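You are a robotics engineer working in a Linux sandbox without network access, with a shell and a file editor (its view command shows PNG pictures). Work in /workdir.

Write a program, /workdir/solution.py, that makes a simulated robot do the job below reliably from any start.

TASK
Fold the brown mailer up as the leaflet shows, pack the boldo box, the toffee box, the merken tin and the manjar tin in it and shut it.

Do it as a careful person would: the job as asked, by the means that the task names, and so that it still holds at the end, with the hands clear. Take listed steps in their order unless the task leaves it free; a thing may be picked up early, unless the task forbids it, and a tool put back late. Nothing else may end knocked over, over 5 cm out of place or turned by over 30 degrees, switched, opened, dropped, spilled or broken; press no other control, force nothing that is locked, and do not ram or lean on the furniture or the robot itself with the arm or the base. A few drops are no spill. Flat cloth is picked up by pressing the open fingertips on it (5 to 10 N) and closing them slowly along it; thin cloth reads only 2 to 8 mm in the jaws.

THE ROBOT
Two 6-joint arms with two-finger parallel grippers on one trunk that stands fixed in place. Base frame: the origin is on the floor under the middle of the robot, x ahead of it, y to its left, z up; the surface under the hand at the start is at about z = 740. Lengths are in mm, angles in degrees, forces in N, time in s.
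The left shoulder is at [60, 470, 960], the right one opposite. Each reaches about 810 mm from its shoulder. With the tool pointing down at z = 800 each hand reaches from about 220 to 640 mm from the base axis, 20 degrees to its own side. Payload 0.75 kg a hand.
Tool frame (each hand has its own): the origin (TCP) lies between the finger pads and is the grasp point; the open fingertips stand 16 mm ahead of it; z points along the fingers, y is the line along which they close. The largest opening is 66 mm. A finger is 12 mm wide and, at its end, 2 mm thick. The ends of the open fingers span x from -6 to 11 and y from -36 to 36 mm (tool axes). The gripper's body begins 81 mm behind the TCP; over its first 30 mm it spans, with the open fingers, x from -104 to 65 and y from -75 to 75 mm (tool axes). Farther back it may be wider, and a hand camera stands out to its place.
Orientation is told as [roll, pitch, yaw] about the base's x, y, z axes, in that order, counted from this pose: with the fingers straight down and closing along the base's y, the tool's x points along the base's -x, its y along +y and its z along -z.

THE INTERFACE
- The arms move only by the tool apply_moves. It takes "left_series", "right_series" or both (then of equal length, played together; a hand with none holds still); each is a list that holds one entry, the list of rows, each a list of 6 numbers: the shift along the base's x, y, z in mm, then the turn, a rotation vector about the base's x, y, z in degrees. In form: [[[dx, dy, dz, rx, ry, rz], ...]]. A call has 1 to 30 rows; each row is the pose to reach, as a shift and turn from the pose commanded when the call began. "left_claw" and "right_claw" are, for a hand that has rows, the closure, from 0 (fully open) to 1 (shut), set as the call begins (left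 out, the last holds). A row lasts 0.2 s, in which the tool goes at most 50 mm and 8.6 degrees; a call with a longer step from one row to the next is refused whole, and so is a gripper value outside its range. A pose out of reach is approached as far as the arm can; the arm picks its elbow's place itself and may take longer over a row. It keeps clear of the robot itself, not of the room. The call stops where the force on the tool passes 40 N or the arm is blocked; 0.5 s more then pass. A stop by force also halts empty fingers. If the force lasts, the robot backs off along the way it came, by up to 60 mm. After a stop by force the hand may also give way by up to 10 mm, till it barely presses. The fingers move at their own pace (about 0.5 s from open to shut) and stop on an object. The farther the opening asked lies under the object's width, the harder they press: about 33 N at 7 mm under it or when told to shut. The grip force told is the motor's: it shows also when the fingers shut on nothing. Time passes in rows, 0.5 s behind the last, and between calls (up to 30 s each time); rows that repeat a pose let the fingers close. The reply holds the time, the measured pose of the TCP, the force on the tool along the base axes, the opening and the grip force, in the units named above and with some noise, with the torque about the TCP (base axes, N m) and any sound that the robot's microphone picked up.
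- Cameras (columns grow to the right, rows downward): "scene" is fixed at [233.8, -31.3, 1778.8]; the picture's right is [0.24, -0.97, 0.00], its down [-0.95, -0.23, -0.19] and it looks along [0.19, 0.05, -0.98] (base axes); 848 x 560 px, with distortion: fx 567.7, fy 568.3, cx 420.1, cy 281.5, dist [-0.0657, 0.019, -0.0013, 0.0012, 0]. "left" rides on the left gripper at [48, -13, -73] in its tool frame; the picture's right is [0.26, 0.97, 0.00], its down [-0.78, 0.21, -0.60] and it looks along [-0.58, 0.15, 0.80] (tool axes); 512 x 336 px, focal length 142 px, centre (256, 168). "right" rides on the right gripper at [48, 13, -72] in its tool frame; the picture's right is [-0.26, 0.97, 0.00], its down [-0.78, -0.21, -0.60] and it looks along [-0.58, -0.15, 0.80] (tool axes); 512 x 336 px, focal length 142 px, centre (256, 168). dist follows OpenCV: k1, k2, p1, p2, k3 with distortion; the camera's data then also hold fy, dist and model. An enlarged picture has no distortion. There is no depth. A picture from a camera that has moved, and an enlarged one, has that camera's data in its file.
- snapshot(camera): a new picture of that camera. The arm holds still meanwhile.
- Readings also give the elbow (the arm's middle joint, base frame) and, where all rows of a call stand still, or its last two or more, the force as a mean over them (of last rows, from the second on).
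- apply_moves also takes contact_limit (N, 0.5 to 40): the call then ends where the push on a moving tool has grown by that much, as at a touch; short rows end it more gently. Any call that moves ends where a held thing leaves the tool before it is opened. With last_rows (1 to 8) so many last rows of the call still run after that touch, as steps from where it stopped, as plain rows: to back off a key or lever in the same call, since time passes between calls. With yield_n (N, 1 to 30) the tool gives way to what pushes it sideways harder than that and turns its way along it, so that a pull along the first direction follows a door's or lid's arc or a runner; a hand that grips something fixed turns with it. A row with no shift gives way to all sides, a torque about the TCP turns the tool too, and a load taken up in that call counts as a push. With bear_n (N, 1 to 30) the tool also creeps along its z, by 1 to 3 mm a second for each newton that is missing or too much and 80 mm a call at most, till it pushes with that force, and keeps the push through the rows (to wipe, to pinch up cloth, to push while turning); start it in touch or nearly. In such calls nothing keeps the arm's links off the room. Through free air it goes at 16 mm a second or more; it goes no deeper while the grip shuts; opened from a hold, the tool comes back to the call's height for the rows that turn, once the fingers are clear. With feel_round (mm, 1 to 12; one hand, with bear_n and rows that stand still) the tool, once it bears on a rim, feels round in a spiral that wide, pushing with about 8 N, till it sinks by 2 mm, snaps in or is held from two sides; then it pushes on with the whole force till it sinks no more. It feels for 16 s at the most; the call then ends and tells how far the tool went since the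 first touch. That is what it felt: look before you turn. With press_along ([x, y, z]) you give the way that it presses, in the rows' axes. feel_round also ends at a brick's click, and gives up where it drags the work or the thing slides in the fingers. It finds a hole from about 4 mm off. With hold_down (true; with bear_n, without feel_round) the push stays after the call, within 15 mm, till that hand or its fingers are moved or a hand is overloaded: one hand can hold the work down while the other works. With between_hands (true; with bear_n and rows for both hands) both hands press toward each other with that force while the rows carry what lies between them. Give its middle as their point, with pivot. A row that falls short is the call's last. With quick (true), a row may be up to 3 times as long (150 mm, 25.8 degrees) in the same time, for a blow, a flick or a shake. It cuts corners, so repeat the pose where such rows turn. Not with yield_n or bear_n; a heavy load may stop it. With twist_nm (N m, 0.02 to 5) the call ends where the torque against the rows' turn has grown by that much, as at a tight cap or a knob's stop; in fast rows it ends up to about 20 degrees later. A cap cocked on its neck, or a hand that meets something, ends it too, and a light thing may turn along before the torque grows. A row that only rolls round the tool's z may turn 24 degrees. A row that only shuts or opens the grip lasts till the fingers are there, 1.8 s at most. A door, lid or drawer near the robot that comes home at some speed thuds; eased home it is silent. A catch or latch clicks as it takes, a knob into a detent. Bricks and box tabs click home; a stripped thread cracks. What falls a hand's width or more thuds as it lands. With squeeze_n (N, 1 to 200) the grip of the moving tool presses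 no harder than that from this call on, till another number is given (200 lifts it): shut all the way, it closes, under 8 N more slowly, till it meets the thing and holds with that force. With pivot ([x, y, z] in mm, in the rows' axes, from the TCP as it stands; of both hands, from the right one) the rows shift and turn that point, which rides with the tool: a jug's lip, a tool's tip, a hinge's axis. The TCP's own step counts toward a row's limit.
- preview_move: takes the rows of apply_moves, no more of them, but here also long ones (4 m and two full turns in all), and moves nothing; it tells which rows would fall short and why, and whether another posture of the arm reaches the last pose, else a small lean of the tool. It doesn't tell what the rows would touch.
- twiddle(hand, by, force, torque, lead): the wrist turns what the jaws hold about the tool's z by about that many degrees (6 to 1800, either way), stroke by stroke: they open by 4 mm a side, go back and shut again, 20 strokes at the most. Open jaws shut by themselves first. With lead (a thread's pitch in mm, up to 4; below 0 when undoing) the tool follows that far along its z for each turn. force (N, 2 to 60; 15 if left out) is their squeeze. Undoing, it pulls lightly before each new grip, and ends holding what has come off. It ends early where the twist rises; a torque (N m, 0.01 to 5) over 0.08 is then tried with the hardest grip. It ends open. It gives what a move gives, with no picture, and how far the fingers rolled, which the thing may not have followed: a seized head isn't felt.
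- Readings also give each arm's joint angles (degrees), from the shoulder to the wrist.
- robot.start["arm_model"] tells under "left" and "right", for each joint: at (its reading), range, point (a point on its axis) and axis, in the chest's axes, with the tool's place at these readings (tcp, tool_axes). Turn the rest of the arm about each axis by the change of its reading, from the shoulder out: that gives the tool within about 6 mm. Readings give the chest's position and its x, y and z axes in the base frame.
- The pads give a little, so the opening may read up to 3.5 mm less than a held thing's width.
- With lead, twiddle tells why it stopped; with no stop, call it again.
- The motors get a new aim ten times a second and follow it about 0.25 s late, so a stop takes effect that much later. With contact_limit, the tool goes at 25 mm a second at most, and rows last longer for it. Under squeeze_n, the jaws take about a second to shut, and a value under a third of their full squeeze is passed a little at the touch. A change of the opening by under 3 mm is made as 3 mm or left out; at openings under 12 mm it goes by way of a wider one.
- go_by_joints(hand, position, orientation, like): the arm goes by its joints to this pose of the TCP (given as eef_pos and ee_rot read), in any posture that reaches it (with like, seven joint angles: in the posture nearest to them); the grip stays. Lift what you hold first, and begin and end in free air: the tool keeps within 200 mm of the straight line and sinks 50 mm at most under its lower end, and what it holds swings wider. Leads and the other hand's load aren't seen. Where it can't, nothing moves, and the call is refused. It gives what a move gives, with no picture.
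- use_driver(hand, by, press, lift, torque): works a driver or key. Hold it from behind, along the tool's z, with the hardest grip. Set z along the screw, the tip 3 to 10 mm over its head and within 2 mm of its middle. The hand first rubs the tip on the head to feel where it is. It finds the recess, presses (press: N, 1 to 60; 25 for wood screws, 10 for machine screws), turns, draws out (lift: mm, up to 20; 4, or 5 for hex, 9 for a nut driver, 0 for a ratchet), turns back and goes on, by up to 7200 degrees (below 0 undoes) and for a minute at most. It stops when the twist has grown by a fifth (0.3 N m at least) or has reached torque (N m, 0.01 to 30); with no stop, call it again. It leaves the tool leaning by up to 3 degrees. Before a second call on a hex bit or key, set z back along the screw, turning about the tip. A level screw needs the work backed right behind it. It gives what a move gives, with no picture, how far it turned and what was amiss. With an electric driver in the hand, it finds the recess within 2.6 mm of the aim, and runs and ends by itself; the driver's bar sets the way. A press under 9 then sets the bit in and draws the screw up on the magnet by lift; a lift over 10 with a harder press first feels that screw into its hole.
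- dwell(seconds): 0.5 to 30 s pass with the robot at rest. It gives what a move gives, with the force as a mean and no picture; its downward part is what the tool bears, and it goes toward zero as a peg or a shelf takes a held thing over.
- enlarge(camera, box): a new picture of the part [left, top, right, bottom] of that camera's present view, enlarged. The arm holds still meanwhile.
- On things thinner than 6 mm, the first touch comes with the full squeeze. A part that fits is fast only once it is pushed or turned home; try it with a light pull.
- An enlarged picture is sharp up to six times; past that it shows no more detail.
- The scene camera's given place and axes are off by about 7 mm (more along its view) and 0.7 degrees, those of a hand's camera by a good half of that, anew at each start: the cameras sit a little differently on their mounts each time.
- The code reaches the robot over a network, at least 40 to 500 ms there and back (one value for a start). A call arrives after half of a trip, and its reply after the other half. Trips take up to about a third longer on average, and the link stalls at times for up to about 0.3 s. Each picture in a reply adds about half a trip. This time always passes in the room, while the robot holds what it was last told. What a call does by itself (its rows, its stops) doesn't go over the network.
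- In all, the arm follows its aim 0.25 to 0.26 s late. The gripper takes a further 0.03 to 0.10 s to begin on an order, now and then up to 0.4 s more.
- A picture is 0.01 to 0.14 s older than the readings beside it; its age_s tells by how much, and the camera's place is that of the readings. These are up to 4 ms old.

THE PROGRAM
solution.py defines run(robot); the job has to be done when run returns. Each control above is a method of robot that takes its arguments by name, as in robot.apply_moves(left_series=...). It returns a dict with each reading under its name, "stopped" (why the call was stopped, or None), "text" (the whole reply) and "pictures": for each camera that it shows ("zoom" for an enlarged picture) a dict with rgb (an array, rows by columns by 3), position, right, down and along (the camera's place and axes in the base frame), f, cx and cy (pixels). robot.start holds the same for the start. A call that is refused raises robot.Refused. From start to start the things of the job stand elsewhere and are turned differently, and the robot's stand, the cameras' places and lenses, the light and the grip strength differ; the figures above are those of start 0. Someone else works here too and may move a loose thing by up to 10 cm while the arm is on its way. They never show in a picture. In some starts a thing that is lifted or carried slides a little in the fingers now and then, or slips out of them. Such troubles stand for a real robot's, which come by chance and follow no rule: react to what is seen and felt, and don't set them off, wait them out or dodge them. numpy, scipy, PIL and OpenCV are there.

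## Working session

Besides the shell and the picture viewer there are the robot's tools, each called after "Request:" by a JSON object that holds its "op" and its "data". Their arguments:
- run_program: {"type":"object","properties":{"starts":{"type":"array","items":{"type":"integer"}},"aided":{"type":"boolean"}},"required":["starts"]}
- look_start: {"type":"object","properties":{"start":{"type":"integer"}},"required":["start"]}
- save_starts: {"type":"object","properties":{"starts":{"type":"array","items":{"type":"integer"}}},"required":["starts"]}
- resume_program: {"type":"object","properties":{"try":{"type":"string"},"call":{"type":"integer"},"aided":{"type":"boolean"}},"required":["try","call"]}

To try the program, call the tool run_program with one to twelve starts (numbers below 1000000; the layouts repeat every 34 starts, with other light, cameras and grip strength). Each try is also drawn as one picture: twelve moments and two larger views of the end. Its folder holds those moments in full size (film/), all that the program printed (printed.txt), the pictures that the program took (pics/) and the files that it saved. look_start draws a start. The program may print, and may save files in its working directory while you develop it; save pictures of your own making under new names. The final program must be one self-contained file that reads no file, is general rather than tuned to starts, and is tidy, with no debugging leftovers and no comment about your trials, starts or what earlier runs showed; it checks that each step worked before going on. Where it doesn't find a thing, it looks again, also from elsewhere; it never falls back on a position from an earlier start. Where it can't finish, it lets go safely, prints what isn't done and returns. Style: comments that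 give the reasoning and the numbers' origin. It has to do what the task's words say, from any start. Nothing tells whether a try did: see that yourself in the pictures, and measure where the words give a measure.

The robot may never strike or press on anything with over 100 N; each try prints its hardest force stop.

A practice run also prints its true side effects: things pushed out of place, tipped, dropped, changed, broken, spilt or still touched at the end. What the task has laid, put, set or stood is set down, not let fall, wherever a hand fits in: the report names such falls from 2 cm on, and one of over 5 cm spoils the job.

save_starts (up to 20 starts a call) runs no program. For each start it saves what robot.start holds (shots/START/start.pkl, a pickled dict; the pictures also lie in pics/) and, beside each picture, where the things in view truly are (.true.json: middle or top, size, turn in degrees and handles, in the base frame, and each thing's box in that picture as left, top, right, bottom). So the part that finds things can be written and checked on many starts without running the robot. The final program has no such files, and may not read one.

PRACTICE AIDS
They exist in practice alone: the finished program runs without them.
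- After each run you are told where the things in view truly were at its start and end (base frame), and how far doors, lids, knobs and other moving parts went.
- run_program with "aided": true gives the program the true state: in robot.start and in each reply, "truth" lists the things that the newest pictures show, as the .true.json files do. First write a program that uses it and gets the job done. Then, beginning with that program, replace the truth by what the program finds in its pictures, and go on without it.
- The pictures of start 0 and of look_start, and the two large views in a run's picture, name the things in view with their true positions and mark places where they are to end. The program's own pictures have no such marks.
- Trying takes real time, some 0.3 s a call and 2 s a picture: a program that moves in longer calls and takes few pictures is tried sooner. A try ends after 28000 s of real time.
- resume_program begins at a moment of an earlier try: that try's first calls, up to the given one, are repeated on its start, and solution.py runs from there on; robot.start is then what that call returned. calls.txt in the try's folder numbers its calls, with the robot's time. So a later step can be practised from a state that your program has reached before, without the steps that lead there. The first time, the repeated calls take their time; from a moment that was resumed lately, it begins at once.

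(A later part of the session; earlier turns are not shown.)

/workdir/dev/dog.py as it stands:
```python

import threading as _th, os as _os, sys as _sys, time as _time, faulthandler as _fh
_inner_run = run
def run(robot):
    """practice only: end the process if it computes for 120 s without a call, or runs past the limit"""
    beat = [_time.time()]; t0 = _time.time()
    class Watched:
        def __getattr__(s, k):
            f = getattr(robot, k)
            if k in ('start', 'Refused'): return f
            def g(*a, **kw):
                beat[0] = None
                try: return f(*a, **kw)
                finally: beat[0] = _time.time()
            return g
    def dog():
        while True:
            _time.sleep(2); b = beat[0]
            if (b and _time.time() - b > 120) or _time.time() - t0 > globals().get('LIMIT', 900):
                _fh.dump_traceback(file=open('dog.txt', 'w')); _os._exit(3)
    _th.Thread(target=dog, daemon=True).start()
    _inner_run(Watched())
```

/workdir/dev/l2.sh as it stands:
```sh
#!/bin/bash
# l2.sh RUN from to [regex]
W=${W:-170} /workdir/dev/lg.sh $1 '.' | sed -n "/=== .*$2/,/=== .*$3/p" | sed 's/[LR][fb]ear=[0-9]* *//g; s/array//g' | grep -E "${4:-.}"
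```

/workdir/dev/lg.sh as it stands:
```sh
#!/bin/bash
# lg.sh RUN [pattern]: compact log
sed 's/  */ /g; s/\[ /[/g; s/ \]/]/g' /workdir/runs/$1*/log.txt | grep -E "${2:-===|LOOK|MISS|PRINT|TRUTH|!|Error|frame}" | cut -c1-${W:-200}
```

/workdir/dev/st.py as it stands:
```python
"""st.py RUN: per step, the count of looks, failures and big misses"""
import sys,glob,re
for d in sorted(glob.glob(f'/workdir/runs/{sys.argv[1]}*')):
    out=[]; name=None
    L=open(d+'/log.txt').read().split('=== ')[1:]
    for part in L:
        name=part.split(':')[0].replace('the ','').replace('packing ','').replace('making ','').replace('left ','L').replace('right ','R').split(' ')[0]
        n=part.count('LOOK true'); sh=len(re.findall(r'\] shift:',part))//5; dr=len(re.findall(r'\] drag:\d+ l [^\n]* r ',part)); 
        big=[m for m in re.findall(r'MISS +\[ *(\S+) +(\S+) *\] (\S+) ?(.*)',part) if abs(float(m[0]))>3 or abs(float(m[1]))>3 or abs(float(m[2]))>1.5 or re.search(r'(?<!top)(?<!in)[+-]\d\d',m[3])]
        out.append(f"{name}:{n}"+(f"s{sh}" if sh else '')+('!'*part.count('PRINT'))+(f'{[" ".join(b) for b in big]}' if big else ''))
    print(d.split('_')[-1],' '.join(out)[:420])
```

```bash
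cd /workdir; python3 dev/st.py 094
```

```text
start11 room:3 back:4 front:4 Lears:2s1 Rears:1 Lwall:4 Rwall:4['-1. 0.2 0.0 Lfear+4 Lbear+10', '0.4 1.2 0.2 Lfear+5 Lbear+9 Ltop-5 Rfear+16 Rbear+16 Rout+8 Rtop-21'] toffee:2s1['-0.2 0.5 0.0 Lfear+9 Lbear+9 Ltop-5 Rfear+16 Rbear+17 Rout+8 Rtop-23', '-0.1 1.1 -0.1 Lfear+11 Lbear+9 Ltop-5 Rfear+16 Rbear+17 Rout+8 Rtop-25'] boldo:1['-0.3 1.3 -0.0 Lfear+16 Lbear+10 Ltop-4 Rfear+17 Rbear+16 Rout+8 Rtop-27'] manjar:1['-0.5 0.8 -0
start17 room:3 back:4 front:4 Lears:2s1 Rears:1 Lwall:4['-1.2 0.4 0.1 Lfear+10 Lbear+5 Ltop-3 Rfear+18 Rbear+5'] Rwall:7!['-0.9 0.6 -0.0 Lfear+8 Lbear+4 Ltop-3 Rfear+22 Rtop+19 Rin-22', '-0.6 -0.2 0.0 Lfear+7 Lbear+10 Ltop-10 Lin+7 Rtop+71 Rin-76', '-1.3 0. 0.2 Lfear+9 Lbear+10 Ltop-13 Lin+10 Rfear-33 Rtop+70 Rin-76', '1.3 -0.2 0.0 Lfear+9 Lbear+10 Ltop-13 Lin+10 Rfear-26 Rtop+71 Rin-76']
start18 room:3 back:4 front:4 Lears:2 Rears:1 Lwall:4 Rwall:4['-0.3 0.2 0.1 Lfear+8 Lbear+6 Ltop-4 Rfear+21 Rbear+18 Rtop-14'] toffee:2['-1.5 0.5 0.1 Lfear+8 Lbear+8 Ltop-4 Rfear+19 Rbear+16 Rtop-11', '-1.1 0.1 0.0 Lfear+7 Lbear+8 Ltop-4 Rfear+20 Rbear+16 Rtop-8'] boldo:1['-1. 0. 0.1 Lfear+7 Lbear+7 Ltop-3 Rfear+20 Rbear+13 Rtop-6'] manjar:1['-0.8 0.1 0.3 Lfear+9 Lbear+8 Ltop-3 Rfear+20 Rbear+12 Rtop-8'] merken:1['-1.3 -0.1 
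start19 room:4 back:4 front:4 Lears:2s1 Rears:1 Lwall:4!!!!
start21 room:3 back:3 front:4 Lears:2 Rears:1 Lwall:4['-1.1 0. 0.1 Lfear+7 Lbear+4 Rfear+17 Rbear+13'] Rwall:4['-1.1 -0.7 0.0 Lfear+8 Lbear+4 Rfear+18 Rbear+13', '-1.4 0.5 -0.0 Lfear+9 Lbear+8 Ltop-7 Lin+4 Rfear+9 Rbear+10 Rout+6 Rtop+69 Rin-96'] toffee:2s1['-0.3 -0.2 0.0 Lfear+8 Lbear+8 Ltop-6 Lin+3 Rfear+9 Rbear+13 Rout+7 Rtop+69 Rin-96', '-0.2 -0.5 0.0 Lfear+7 Lbear+7 Ltop-5 Lin+3 Rfear+9 Rbear+16 Rout+7 Rtop+73 Rin-95'] 
start24 room:3 back:3 front:4 Lears:2s1 Rears:2 Lwall:4['-0.3 -0.4 0.0 Lfear-11 Lbear+6 Rfear+5 Rbear+5'] Rwall:4['-1.3 -0.6 0.1 Lfear-12 Lbear+8 Rbear+4', '0.1 -0.3 0.0 Lfear-10 Lbear+10 Rtop+6 Rin-3', '-1. -0.3 0.3 Lfear-7 Lbear+13 Rtop+4', '-0.3 0. 0.1 Lfear-6 Lbear+14 Ltop-4 Rfear+17 Rbear+19 Rout+9 Rtop-21'] toffee:2s1['-0.2 0.3 0.1 Lfear-5 Lbear+14 Rfear+16 Rbear+19 Rout+8 Rtop-20', '-0.2 0.2 -0.0 Lfear-5 Lbear+13 Rfea
start26 room:3 back:4 front:4 Lears:2s1 Rears:1 Lwall:4!!!!
start27 room:3 back:3 front:6! Lears:2s1 Rears:1 Lwall:4 Rwall:4 toffee:2s1 boldo:1 manjar:1 merken:1 Lwing:1 Rwing:1 tuck:1 shutting:1['-0.7 0. -0.0 tuck+60 Lfear-5 Lbear-4 Rbear+7 Rtop-3'] end:0!
start28 room:3 back:4 front:4 Lears:2s1 Rears:1 Lwall:4['-1.8 0.2 0.1 Lfear-11 Lbear-12 Rfear+14 Rbear+9'] Rwall:4['-1.4 -0.5 0.1 Lfear-10 Lbear-12 Rfear+14 Rbear+4 Rin-5', '-1. 0.2 0.1 Lfear-7 Lbear-11 Rbear-4 Rtop+5 Rin-5', '-1. 1.1 -0.1 Lfear-7 Lbear-9 Rbear+16 Rout+8 Rtop-10'] toffee:2s1['-1.5 0.7 0.0 lid-3 Lfear-6 Lbear-9 Rbear+17 Rout+8 Rtop-13', '-2. 1.5 -0.0 Lfear-7 Lbear-7 Rbear+16 Rout+9 Rtop-11'] boldo:1['-1.8 0.7
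start29 room:3 back:3 front:4 Lears:2s1 Rears:1 Lwall:4 Rwall:4['-0.7 0.4 0.2 Lfear+4 Lbear+6 Ltop-4 Rfear+5 Rbear+14 Rtop-14'] toffee:2s1['-0.7 1.4 0.1 Lfear+7 Lbear+4 Ltop-4 Rfear+5 Rbear+14 Rtop-14', '-1. 1.6 -0.2 Lfear+5 Ltop-4 Rfear+5 Rbear+14 Rtop-13'] boldo:1['-1.5 1.4 -0.2 Lfear+8 Ltop-4 Rfear+5 Rbear+14 Rtop-13'] manjar:1['-1. 1.3 -0.0 Lfear+9 Ltop-4 Rfear+5 Rbear+14 Rtop-13'] merken:1['-1. 1.5 0.0 Lfear+9 Ltop-4 Rf
start6 room:3 back:3 front:4 Lears:2s1 Rears:1 Lwall:4['-1.2 1.1 -0.0 Lfear+7 Lbear-10 Ltop-5'] Rwall:4['-1.8 0.5 0.0 Lfear+10 Lbear-10 Rtop+6 Rin-9', '-1.4 1. -0.1 Lfear+9 Lbear-10 Rtop+4 Rin-6', '-1.6 0.4 -0.1 Lfear+8 Lbear-10 Rtop+4 Rin-6', '-0.6 0.5 0.0 Lfear+9 Lbear-10 Rfear+20 Rbear+17 Rtop-14'] toffee:2s1['-2.9 0.2 0.2 Lfear+8 Lbear-10 Rfear+18 Rbear+17 Rtop-13', '-1. 0.4 0.0 Lfear+9 Lbear-10 Rfear+18 Rbear+17 Rtop-1
start7 room:3 back:3 front:4 Lears:2s1 Rears:3! Lwall:4['-1.1 0.5 0.2 Lfear-13 Lbear+10 Rbear+9'] Rwall:5['-0.8 0.3 0.1 Lfear-14 Lbear+9 Rbear+3 Rtop+4 Rin-4', '-0.7 0.7 -0.1 Lfear-14 Lbear+10 Rbear-5 Rtop+5 Rin-4', '-0.8 0.3 -0.1 Lfear-13 Lbear+12 Rbear-5 Rtop+4 Rin-4', '0.2 -0.3 0.3 Lfear-12 Lbear+13 Ltop-5 Lin+3 Rbear+23 Rtop-4 Rin-7', '-0.8 0.1 0.1 Lfear-12 Lbear+14 Ltop-7 Lin+5 Rbear+23 Rtop-16'] toffee:2s1['-1. 0.2 0.
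```

```bash
cd /workdir; W=200 dev/l2.sh 094_start19 'left wall' 'NOPE' | head -150
```

```text
=== the left wall: call 511, t 0, real 821
[514] pin:1174 r [-22.2 -37.1 15.5] e [-0.2 0.9 0.5] F [-6 -7 5] w0 
[515] pin:1175 r [-23.6 -38.8 3.8] e [-1.6 -0.8 -1.6] F [6 8 12] w0 
[517] lift_edge:1268 l [-21.1 193.8 43.3] e [-1.1 2. -1.3] F [2 0 4] w66 
[518] lift_edge:1271 l [-20.6 196.1 14.1] e [-0.6 -0.2 -0.5] F [1 -1 4] w66 
[520] lift_edge:1272 l [-19.5 192.6 3.6] e [0.5 0.8 -1.] F [-9 12 9] w66 | tilt 0 [389.3 -3.1] 0.1 f=78 b=75 
[522] lift_edge:1274 l [-18.8 191.7 4.1] e [1.2 -0.2 -0.4] F [3 7 -8] w66 | tilt 0 [389.5 -4.3] -0.2 f=78 b=75 
[524] lift_edge:1275 l [-18.7 189.3 20.3] e [1.3 -0.6 0.3] F [0 6 -9] w66 | tilt 0 [389.5 -4.9] -0.2 f=78 b=75 Lout=3 Ltop=6 Lin=6 
[526] lift_edge:1281 l [-18.2 159.3 54.8] e [1.8 2.4 -1.3] F [-9 11 3] w66 | tilt 0 [389.5 -5.1] -0.2 f=78 b=75 Ltop=46 Lin=14 
[528] lift_edge:1282 l [-19.2 197.6 35.5] e [0.8 -0.7 1.8] F [11 -9 -6] w66 | tilt 0 [389.5 -5.1] -0.2 f=78 b=75 Ltop=22 
[530] lift_edge:1283 l [-17.6 198. 105.6] e [2.4 -0.3 1.8] F [0 0 -8] w66 | tilt 0 [389.6 -5.1] -0.2 f=78 b=75 Ltop=22 
[531] unpin:1179 r [-21.6 -85.2 116.2] e [0.4 -2.3 -0.5] F [9 9 -4] w0 
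[538] LOOK true tilt 0 [390.2 -4.6] -0.3 f=78 b=75 Ltop=19 
[538] LOOK seen [389.3 -4.1] -0.3 f=79 b=75 tuck=2 Lout=2 Ltop=16 Lin=3 (share 0.95, 1.1 s)
 MISS [-1. 0.5] -0.0 
[541] pin:1174 r [-23. -38.8 16.] e [-1. -0.8 1.] F [-7 -7 5] w0 
[542] pin:1175 r [-23.5 -38.1 4.2] e [-1.5 -0. -1.2] F [-3 0 17] w0 
[544] lift_edge:1268 l [-20.6 193.2 46.] e [-0.6 1.4 1.4] F [2 -1 4] w66 
[545] lift_edge:1271 l [-22.6 194.7 14.4] e [-2.7 -1.6 -0.2] F [2 -2 5] w66 
[547] lift_edge:1272 l [-17.8 195.7 3.7] e [2.2 3.8 -0.9] F [-5 11 15] w66 | tilt 0 [390.2 -4.6] -0.3 f=78 b=75 Ltop=22 
[549] lift_edge:1274 l [-22.6 180.5 5.4] e [-2.6 -11.3 0.8] F [0 2 -6] w66 | tilt 0 [390.2 -4.7] -0.3 f=78 b=75 Ltop=24 Lin=2 
[551] lift_edge:1275 l [-23.7 180.4 19.6] e [-3.7 -9.6 -0.3] F [-1 2 -8] w66 | tilt 0 [390.2 -4.8] -0.3 f=78 b=75 Lout=4 Ltop=25 Lin=2 
[553] lift_edge:1278 l [-22.3 181.6 26.8] e [1.3 1.2 -2.8] F [8 -6 -8] w66 | tilt 0 [390.2 -4.7] -0.3 f=78 b=75 Lout=4 Ltop=26 Lin=2 
[554] lift_edge:1271 l [-18.3 201.1 13.2] e [1.7 1.3 -1.4] F [3 -1 4] w66 
[556] lift_edge:1272 l [-18.6 199.5 3.5] e [1.4 7.7 -1.] F [-9 15 14] w66 | tilt 0 [390.2 -4.8] -0.3 f=78 b=75 Ltop=22 
[558] lift_edge:1274 l [-23.6 178.1 7.5] e [-3.7 -13.7 2.9] F [-1 2 -5] w66 | tilt 0 [390.2 -4.7] -0.3 f=78 b=75 Ltop=27 Lin=3 
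[560] lift_edge:1275 l [-24.8 178.1 21.4] e [-4.9 -11.9 1.5] F [0 2 -7] w66 | tilt 0 [390.2 -4.8] -0.3 f=78 b=75 Lout=5 Ltop=26 Lin=2 
[562] lift_edge:1278 l [-23. 177.6 30.8] e [1.9 -0.5 -0.6] F [-1 0 -9] w66 | tilt 0 [390.3 -4.8] -0.3 f=78 b=75 Lout=6 Ltop=28 Lin=3 
[563] lift_edge:1271 l [-19. 197.6 13.7] e [1. -0.3 -0.9] F [1 -2 4] w66 
[565] lift_edge:1272 l [-20.6 193.7 3.9] e [-0.6 1.9 -0.7] F [-8 10 8] w66 | tilt 0 [390.3 -4.8] -0.3 f=78 b=75 Ltop=22 
[567] lift_edge:1274 l [-24.2 178.6 8.1] e [-4.3 -13.2 3.5] F [-2 2 -8] w66 | tilt 0 [390.4 -4.7] -0.3 f=78 b=75 Ltop=26 Lin=2 
[569] lift_edge:1275 l [-26.6 178.9 21.7] e [-6.7 -11. 1.8] F [-1 2 -9] w66 | tilt 0 [390.4 -4.8] -0.3 f=78 b=75 Lout=5 Ltop=26 Lin=2 
[571] lift_edge:1278 l [-27.9 179.4 31.2] e [-1.3 0.5 -0.5] F [9 -7 -8] w66 | tilt 0 [390.4 -4.8] -0.3 f=78 b=75 Lout=5 Ltop=27 Lin=3 
PRINT folding the left inner wall: the finger slides off the edge; looking again
[572] let_go:1039 l [-29.5 180.7 30.3] e [-1.6 1.3 -0.9] F [4 -4 -2] w66 
[573] let_go:1040 l [-29.7 180.8 30.3] e [-1.8 1.4 -0.9] F [3 -3 -1] w66 
[574] let_go:1041 l [-29.6 185.8 121.] e [-0.4 -0.5 1.1] F [0 0 -8] w66 
[576] let_go:1039 r [-22.7 -37.5 5.1] e [0.6 0.6 0.8] F [-1 0 -5] w0 
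[577] let_go:1040 r [-22.4 -37. 5.6] e [0.9 1. 1.3] F [5 5 -6] w16 
[578] let_go:1041 r [-22.5 -51.7 91.2] e [-0.6 0.6 -1.4] F [0 1 -8] w16 
[584] LOOK true tilt 0 [391. -4.3] -0.3 f=77 b=75 Ltop=22 
[584] LOOK seen [389.9 -3.8] -0.3 f=79 b=75 lid=-2 tuck=2 Lout=2 Ltop=15 Lin=3 (share 0.96, 1.4 s)
 MISS [-1. 0.6] 0.0 Ltop-6
[587] pin:1174 r [-23. -37.6 16.4] e [-1. 0.4 1.4] F [-6 -7 5] w0 
[588] pin:1175 r [-23.7 -38.4 4.1] e [-1.7 -0.4 -1.4] F [2 4 17] w0 
[590] lift_edge:1268 l [-21.5 194.8 42.5] e [-1.5 3. -2.1] F [2 -1 5] w66 
[591] lift_edge:1271 l [-20.2 193.9 14.9] e [-0.2 -2.4 0.3] F [2 -2 4] w66 
[593] lift_edge:1272 l [-20.3 193.6 3.9] e [-0.3 1.8 -0.7] F [-6 12 7] w66 | tilt 0 [390.6 -4.3] -0.3 f=78 b=75 Ltop=22 
[595] lift_edge:1274 l [-23.4 178.5 7.6] e [-3.5 -13.3 3.] F [4 -1 -6] w66 | tilt 0 [390.9 -4.6] -0.4 f=78 b=75 Ltop=27 Lin=3 
[597] lift_edge:1275 l [-25. 179. 23.2] e [-5.1 -10.9 3.3] F [-1 2 -7] w66 | tilt 0 [390.9 -4.5] -0.4 f=78 b=75 Lout=5 Ltop=26 Lin=2 
[599] lift_edge:1278 l [-25. 179.8 34.5] e [0. 0.8 1.3] F [10 -8 -8] w66 | tilt 0 [390.9 -4.5] -0.4 f=78 b=75 Lout=5 Ltop=27 Lin=3 
[600] lift_edge:1271 l [-20.1 202. 16.] e [-0.1 2.1 1.4] F [2 -2 5] w66 
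[602] lift_edge:1272 l [-17.3 196.4 3.2] e [2.7 4.6 -1.4] F [-10 16 13] w66 | tilt 0 [390.9 -4.6] -0.4 f=78 b=75 Ltop=22 
[604] lift_edge:1274 l [-21.4 176.7 8.2] e [-1.5 -15.1 3.7] F [4 -1 -8] w66 | tilt 0 [390.9 -4.7] -0.4 f=78 b=75 Ltop=28 Lin=3 
[606] lift_edge:1275 l [-24. 176.2 20.7] e [-4.1 -13.7 0.7] F [0 0 -8] w66 | tilt 0 [391. -4.7] -0.4 f=78 b=75 Lout=5 Ltop=27 Lin=3 
[608] lift_edge:1278 l [-23.7 173.8 28.1] e [0.3 -2.4 -2.6] F [0 0 -9] w66 | tilt 0 [391. -4.7] -0.4 f=78 b=75 Lout=7 Ltop=29 Lin=4 
[609] lift_edge:1271 l [-19.1 195.5 12.6] e [0.9 -2.3 -2.] F [2 -1 5] w66 
[611] lift_edge:1272 l [-27.2 184.7 3.8] e [-7.3 -7.1 -0.8] F [-7 6 4] w66 | tilt 0 [391. -4.7] -0.4 f=78 b=75 Ltop=22 
[613] lift_edge:1274 l [-25. 179.2 7.4] e [-5.1 -12.6 2.8] F [-1 2 -8] w66 | tilt 0 [391. -4.7] -0.4 f=78 b=75 Ltop=26 Lin=2 
[615] lift_edge:1275 l [-25.4 178.1 23.2] e [-5.5 -11.8 3.2] F [3 -2 -6] w66 | tilt 0 [391. -4.7] -0.4 f=78 b=75 Lout=5 Ltop=27 Lin=3 
[617] lift_edge:1278 l [-23.5 177.2 36.4] e [1.9 -1. 3.2] F [9 -7 -7] w66 | tilt 0 [391. -4.7] -0.4 f=78 b=75 Lout=6 Ltop=28 Lin=3 
PRINT folding the left inner wall: the finger slides off the edge; looking again
[618] let_go:1039 l [-22.6 178.8 38.5] e [1. 1.6 2.2] F [0 0 -9] w66 
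[619] let_go:1040 l [-22.3 178.5 39.] e [1.3 1.3 2.7] F [0 0 -8] w66 
[620] let_go:1041 l [-21.7 184.1 130.3] e [0.9 0.3 1.7] F [0 0 -8] w66 
[622] let_go:1039 r [-23. -37.9 4.8] e [0.5 0.7 0.9] F [5 5 -5] w0 
[623] let_go:1040 r [-22.8 -37.9 5.2] e [0.7 0.7 1.3] F [0 1 -5] w16 
[624] let_go:1041 r [-20.1 -53.6 89.7] e [2.9 -0.4 -2.5] F [1 1 -8] w16 
[630] LOOK true tilt 0 [391.3 -4.2] -0.4 f=79 b=75 Ltop=23 
[630] LOOK seen [390.4 -3.7] -0.4 f=79 b=75 tuck=2 Lout=2 Ltop=15 Lin=3 (share 0.96, 1.2 s)
 MISS [-0.8 0.5] -0.0 Ltop-7
[633] pin:1174 r [-23.3 -40.4 15.8] e [-1.3 -2.4 0.8] F [-6 -8 4] w0 
[634] pin:1175 r [-22.2 -38.2 4.2] e [-0.2 -0.2 -1.2] F [0 -1 17] w0 
[636] lift_edge:1268 l [-21.6 194.1 43.2] e [-1.6 2.3 -1.4] F [3 -1 5] w66 
[637] lift_edge:1271 l [-20.5 193.7 16.] e [-0.5 -2.7 1.4] F [1 -1 4] w66 
[639] lift_edge:1272 l [-18.8 196.5 3.6] e [1.3 4.7 -1.] F [-10 15 13] w66 | tilt 0 [391.4 -4.1] -0.4 f=78 b=75 Ltop=22 
[641] lift_edge:1274 l [-23.4 180.7 6.6] e [-3.5 -11.1 2.] F [2 -1 -8] w66 | tilt 0 [391.3 -4.3] -0.4 f=78 b=75 Ltop=24 Lin=2 
[643] lift_edge:1275 l [-24.2 179.3 22.] e [-4.3 -10.7 2.1] F [-2 2 -7] w66 | tilt 0 [391.4 -4.2] -0.5 f=78 b=75 Lout=4 Ltop=26 Lin=2 
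[645] lift_edge:1278 l [-22.9 179.6 31.] e [1.3 0.3 -1.] F [5 -3 -8] w66 | tilt 0 [391.4 -4.2] -0.5 f=78 b=75 Lout=5 Ltop=27 Lin=2 
[646] lift_edge:1271 l [-18.9 200.1 14.1] e [1.1 0.3 -0.5] F [1 -1 4] w66 
[648] lift_edge:1272 l [-26.7 186.8 4.] e [-6.7 -5. -0.6] F [-10 9 7] w66 | tilt 0 [391.4 -4.2] -0.5 f=78 b=75 Ltop=22 
[650] lift_edge:1274 l [-24.8 179.5 6.7] e [-4.9 -12.3 2.1] F [1 0 -6] w66 | tilt 0 [391.4 -4.2] -0.5 f=78 b=75 Ltop=26 Lin=2 
[652] lift_edge:1275 l [-26.2 179.8 21.1] e [-6.3 -10.1 1.2] F [-1 2 -9] w66 | tilt 0 [391.5 -4.3] -0.5 f=78 b=75 Lout=4 Ltop=26 Lin=2 
[654] lift_edge:1278 l [-28.5 180.9 30.6] e [-2.3 1.1 -0.5] F [9 -8 -7] w66 | tilt 0 [391.5 -4.2] -0.6 f=78 b=75 Lout=4 Ltop=26 Lin=2 
[655] lift_edge:1271 l [-20.3 198. 14.] e [-0.3 0.1 -0.6] F [1 -1 4] w66 
[657] lift_edge:1272 l [-27.4 186.2 3.6] e [-7.4 -5.6 -1.] F [-6 6 5] w66 | tilt 0 [391.5 -4.1] -0.5 f=78 b=75 Ltop=22 
[659] lift_edge:1274 l [-24.2 179.9 7.2] e [-4.2 -11.9 2.7] F [4 -2 -7] w66 | tilt 0 [391.5 -4.1] -0.5 f=78 b=75 Ltop=25 Lin=2 
[661] lift_edge:1275 l [-24.9 178.7 21.4] e [-5. -11.2 1.4] F [2 -3 -8] w66 | tilt 0 [391.5 -4.1] -0.5 f=78 b=75 Lout=5 Ltop=26 Lin=2 
[663] lift_edge:1278 l [-24.9 179.1 31.2] e [-0.1 0.4 -0.2] F [9 -8 -7] w66 | tilt 0 [391.5 -4.1] -0.5 f=78 b=75 Lout=5 Ltop=27 Lin=3 
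PRINT folding the left inner wall: the finger slides off the edge; looking again
[664] let_go:1039 l [-26.7 180.4 30.9] e [-1.8 1.3 -0.3] F [10 -9 -6] w66 
[665] let_go:1040 l [-26.8 180.5 31.1] e [-1.8 1.4 -0.1] F [9 -8 -6] w66 
[666] let_go:1041 l [-28. 185.8 121.2] e [-1.4 -0.2 0.4] F [0 -1 -7] w66 
[668] let_go:1039 r [-20.9 -35.4 6.9] e [1.1 2.7 2.8] F [-2 -2 -6] w0 
[669] let_go:1040 r [-20.8 -34.1 7.8] e [1.2 3.9 3.6] F [-1 -2 -5] w16 
[670] let_go:1041 r [-19.6 -47.7 93.5] e [1.1 1.4 -1.4] F [0 0 -8] w16 
[676] LOOK true tilt 0 [391.7 -4.] -0.5 f=78 b=75 Ltop=24 
[676] LOOK seen [390.7 -3.5] -0.4 f=79 b=75 tuck=2 Lout=3 Ltop=14 Lin=3 (share 0.95, 1.9 s)
 MISS [-1. 0.5] 0.0 Lout+3 Ltop-10
PRINT Not done: the left wall, and all after it (folding the left inner wall did not work in 4 tries).
```

```bash
cd /workdir; cat dev/mk.py; cat dev/harness.py 2>/dev/null | head -150; ls dev
```

```text
"""mk.py [key=value ...] [resume=RUN:mark]: builds ../solution.py with the harness"""
import sys,glob,pickle,base64,os
os.chdir('/workdir/dev')
opt=dict(TRUST='False',SNAP='()',STOP='None',LIMIT='2400'); opt.update(a.split('=',1) for a in sys.argv[1:])
res='None'
if 'resume' in opt:
    run,name=opt.pop('resume').split(':'); d=glob.glob(f'../runs/{run}*')[0]; M=pickle.load(open(d+'/marks.pkl','rb')); name=[k for k in M if name in k][0]
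    n,b=M[name]; res=repr((n,base64.b64encode(b),name)); print('resume',os.path.basename(d),'call',n,name)
extra=open(opt.pop('with')).read() if 'with' in opt else ''
parts=[open(f).read() for f in sorted(glob.glob('../src/p*.py'))]+[''.join(f'{k} = {v}\n' for k,v in opt.items())+f'RESUME = {res}\n',open('harness.py').read(),extra,open('dog.py').read()]
src='\n'.join(parts); compile(src,'solution.py','exec'); open('../solution.py','w').write(src)

# ---------------------------------------------------------------- practice harness
import pickle, base64, traceback, builtins, sys, time as _t
np.set_printoptions(precision=1, suppress=True, linewidth=220)
_log = open('log.txt', 'w'); _T0 = _t.time()
def log(*a): builtins.print(*a, file=_log, flush=True)
def print(*a): builtins.print(*a); log('PRINT', *a)
TRUTH = {}; CALLS = [0]; MARKS = {}; LAST = {}; FRAME = [0, 0, 0]; JOB = []
CENTRE = {'back': (86.2, 0), 'front': (-85.7, 0), 'lid': (170.5, 0), 'tuck': (251.3, 0), 'floor': (0, 0)}
for _h, _s in SIDE.items(): CENTRE |= {f'{_h} {k}': (u, _s * v) for k, (u, v) in {'back ear': (84.8, 124.9), 'front ear': (-84.8, 124.8), 'outer': (0, 132.9), 'top': (0, 165.9), 'inner': (0, 198.1), 'wing': (171.3, 113.5)}.items()}
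def short(k):
    for a, b in {'left': 'L', 'right': 'R', 'front': 'f', 'back': 'b', 'outer': 'out', 'inner': 'in', ' ': ''}.items(): k = k.replace(a, b)
    return k
def panel_name(k): return 'floor' if k == 'brown mailer' else k.replace('brown mailer ', '').replace(' wall top', ' top').replace(' wall', '').replace('lid wing', 'wing').replace(' flap', '')
def note_truth(r):
    for t in r.get('truth') or []: TRUTH[panel_name(t['name'])] = dict(t, call=CALLS[0])
def true_mailer(since):
    """in the true frame, from the parts seen since that call"""
    names = [k for k in PANELS if k != 'floor']; fresh = [k for k in PANELS if k in TRUTH and TRUTH[k]['call'] >= since]
    f = TRUTH['floor']; x0 = np.r_[f['centre'][:2], f['yaw'] + 90, [TRUTH.get(k, {}).get('now', 0) for k in names]]
    mk = lambda x: Mailer((*x[:2], TABLE), x[2], dict(zip(names, x[3:])))
    if 'DRY' in globals() or len(fresh) < 2: return mk(x0)
    def misses(x): m = mk(x); return np.concatenate([(m.on(k, *CENTRE[k]) - TRUTH[k]['centre']) * (1, 1, 0.3) for k in fresh]) / 0.4
    return mk(refine(misses, x0, x0, np.r_[20, 20, 10, [0.1 if k in fresh else 20 for k in names]], (50, 10, 4, 3))[0])
def to_mine(p): return np.r_[(rot(Z, FRAME[2]) @ vec(*p[:2], 0))[:2] + FRAME[:2], p[2]]
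def mine(m): return Mailer(to_mine(m.origin), m.yaw + FRAME[2], m.folds)
def tell(m): return f"{m.origin[:2]} {m.yaw:.1f} " + ' '.join(f'{short(k)}={v:.0f}' for k, v in m.folds.items() if abs(v) > 1.5)
class Logged:
    def __init__(s, robot): s._r = robot; s.start = robot.start; s.Refused = robot.Refused; note_truth(robot.start)
    def __getattr__(s, k):
        f = getattr(s._r, k)
        def g(*a, **kw):
            r = f(*a, **kw); CALLS[0] += 1; note_truth(r); LAST['r'] = r
            extra = [l for l in r['text'].split('\n') if l and not l.startswith(('t:', 'stops so far', 'left_', 'right_', 'chest', 'left joints', 'right joints', 'truth', 'picture'))]
            if extra and k not in ('snapshot', 'enlarge'): log(f'   ![{CALLS[0]}]', ' / '.join(extra)[:200])
            return r
        return g
def _flat(o):
    if isinstance(o, Logged): return ('@robot',)
    if globals().get(type(o).__name__) is type(o): return ('@obj', id(o), type(o).__name__, _flat(o.__dict__))
    if type(o) is dict: return {k: ('@zeros', v.shape) if k == 'rgb' else _flat(v) for k, v in o.items()}
    if type(o) in (list, tuple): return type(o)(_flat(v) for v in o)
    return o
def _build(o, robot, seen):
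    if type(o) is tuple and o and isinstance(o[0], str):
        if o[0] == '@robot': return robot
        if o[0] == '@zeros': return np.zeros(o[1], np.uint8)
        if o[0] == '@obj':
            if o[1] not in seen:
                c = globals()[o[2]]; seen[o[1]] = x = c.__new__(c); x.__dict__.update(_build(o[3], robot, seen))
            return seen[o[1]]
    if type(o) is dict: return {k: _build(v, robot, seen) for k, v in o.items()}
    if type(o) in (list, tuple): return type(o)(_build(v, robot, seen) for v in o)
    return o
def mark(name):
    MARKS[name] = (CALLS[0], pickle.dumps((_flat(JOB[0]), TRUTH, FRAME)))
    pickle.dump(MARKS, open('marks.pkl', 'wb')); log(f"=== {name}: call {CALLS[0]}, t {LAST.get('r', {}).get('t', 0):.0f}, real {_t.time() - _T0:.0f}")
def caller():
    f = sys._getframe(2); out = []
    while f and len(out) < 2:
        if f.f_code.co_name not in ('go', 'move', 'approach', '_move', 'settle', '<lambda>', 'insist', 'carry'): out.append(f.f_code.co_name + ('' if out else f':{f.f_lineno}'))
        f = f.f_back
    return out[0]
_move = Rig.move
def move(rig, ways, *a, **k):
    try: return _move(rig, ways, *a, **k)
    finally:
        m = JOB[0].mailer; who = caller(); snap = ''
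        if any(who.startswith(w) for w in SNAP) and not k.get('free') and 'DRY' not in globals():
            rig.robot.snapshot(camera='scene')
            if 'floor' in TRUTH: snap = f"| tilt {TRUTH['floor']['tilt']} " + tell(mine(true_mailer(CALLS[0])))
        if m: log(f'[{CALLS[0]}]', who, *[f"{h[0]} {m.own(rig.arm[h].tip)} e {rig.arm[h].tip - rig.arm[h].aim[0]} F {np.round(rig.arm[h].force).astype(int)} w{rig.arm[h].width:.0f}" for h in ways], snap)
Rig.move = move
_View = View.__init__
def _view_init(v, picture, pose=None): _View(v, picture, pose); v.picture = picture
View.__init__ = _view_init
def record(kind, views, **data):
    if 'DRY' in globals(): return
    pics = [({k: x for k, x in v.picture.items() if k != 'rgb'}, cv2.imencode('.png', np.uint8(v.picture['rgb']))[1], v.pose) for v in views]
    pickle.dump(dict(data, views=pics), open(f'{kind}_{CALLS[0]:04d}.pkl', 'wb'))
flat = lambda m: (m.origin, m.yaw, m.folds)
_read = globals().get('read_mailer')
def read_mailer(views, before, expected):
    t0 = _t.time(); found = None; share = 1; true = mine(true_mailer(CALLS[0] - len(views) + 1)) if 'floor' in TRUTH else None
    record('look', views, before=flat(before), expected=expected, true=true and flat(true), fresh=[k for k in TRUTH if TRUTH[k]['call'] > CALLS[0] - len(views)], card=JOB[0].eyes.card)
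    try: found, share = _read(views, before, expected)
    except Failed as e:
        log('   VISION failed:', e)
        if TRUST: raise
    if true: log(f'[{CALLS[0]}] LOOK true', f"tilt {TRUTH['floor']['tilt']}", tell(true))
    if found: log(f'[{CALLS[0]}] LOOK seen', tell(found), f'(share {share:.2f}, {_t.time() - t0:.1f} s)')
    if true and found:
        off = {k: found.folds[k] - v for k, v in true.folds.items() if abs(found.folds[k] - v) > 3}; d = found.origin - true.origin
        log('      MISS', d[:2], f'{found.yaw - true.yaw:.1f}', ' '.join(f'{short(k)}{v:+.0f}' for k, v in off.items()))
        if not TRUST and (share <= 0.7 or np.linalg.norm(d) > 4 or abs(found.yaw - true.yaw) > 2 or any(abs(v) > (9 if 'top' not in k and 'inner' not in k else 15) for k, v in off.items())): found = None; share = 1; log('      USING TRUTH')
    return found or true, share
_find = find_good
def find_good(view, name, card, floor=0.0):
    found, miss = _find(view, name, card, floor); t = TRUTH.get(name); fresh = t and t['call'] == CALLS[0]
    true = t and Good(name, to_mine(t['centre']), t['yaw'] + FRAME[2]); far = view.pose[0][2] > 1400
    record('good_' + name[:3], [view], name=name, card=card, floor=floor, true=t and (true.centre, true.yaw, t['tilt'], fresh))
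    log(f'[{CALLS[0]}] GOOD', name, 'scene' if far else 'hand', found and (found.centre, round(found.yaw), found.order), f'miss {miss:.1f}', t and f"true {true.centre} {true.yaw:.0f} tilt {t['tilt']} {'' if fresh else 'STALE'}")
    if not TRUST and fresh:
        bad = not found or miss >= 3.5 or np.linalg.norm(found.centre - true.centre) > (25 if far else 4) or not found.round and abs((found.yaw - true.yaw + 90) % 180 - 90) > (25 if far else 6)
        if bad: log('      USING TRUTH'); return true, 0
    return found, miss
_calibrate = Arm.calibrate
def calibrate(arm, sights): LAST['cal'] = _calibrate(arm, sights); return LAST['cal']
Arm.calibrate = calibrate
_fit_arm = Eyes.fit_arm
def fit_arm(eyes, hand, *a):
    try: _fit_arm(eyes, hand, *a)
    finally: log('   calibrated', hand, LAST.get('cal'), 'foot', eyes.rig.arm[hand].fix[17:])
Eyes.fit_arm = fit_arm
def set_frame(job):
    if 'floor' not in TRUTH: return
    t = true_mailer(CALLS[0]); FRAME[2] = job.mailer.yaw - t.yaw; FRAME[:2] = (job.mailer.origin - rot(Z, FRAME[2]) @ t.origin)[:2]
    log('   frame: mailer off by', (job.mailer.origin - t.origin)[:2], f'{FRAME[2]:.1f}')
def _after(name):
    f = getattr(Job, name)
    def g(job, *a, **k): out = f(job, *a, **k); set_frame(job); return out
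    setattr(Job, name, g)
_after('locate_blank'); _after('calibrate')
_steps = Job.steps
def steps(job):
    skipping = RESUME
    for what, step in _steps(job):
        if skipping and what != RESUME[2]: continue
        skipping = False; mark(what)
        if what == STOP: return
        yield what, step
    mark('end')
Job.steps = steps
_Job = Job.__init__
def _job_init(job, robot):
    JOB.append(job)
    if not RESUME: return _Job(job, robot)
    CALLS[0] = RESUME[0]; obj, truth, FRAME[:] = pickle.loads(base64.b64decode(RESUME[1])); TRUTH.update(truth)
    job.__dict__.update(_build(obj, robot, {}).__dict__)
Job.__init__ = _job_init
_run = run
def run(robot):
    try: _run(Logged(robot))
    except Exception: log(traceback.format_exc()[-1500:]); builtins.print('EXC', traceback.format_exc()[-300:])
_t.py
b.sh
cal2.py
cal3.py
cal_off.py
col.py
dog.py
dry.py
ed.py
fb.py
fix.pkl
fric.pkl
gd.py
handpic.py
harness.py
ikpart.py
in1.py
kin.py
l2.sh
lab.py
last.sh
lg.sh
lk.py
m1.py
mk.py
mont.py
off.py
old
plan.py
rd.py
st.py
t1.py
t2.py
t3.py
t4.py
t5.py
t6.py
t7.py
t8.py
t9.py
truevsread.pkl
vis0.py
x0.py
x1.py
x2.py
x3.py
x4.py
x5.py
x6.py
x7.py
```

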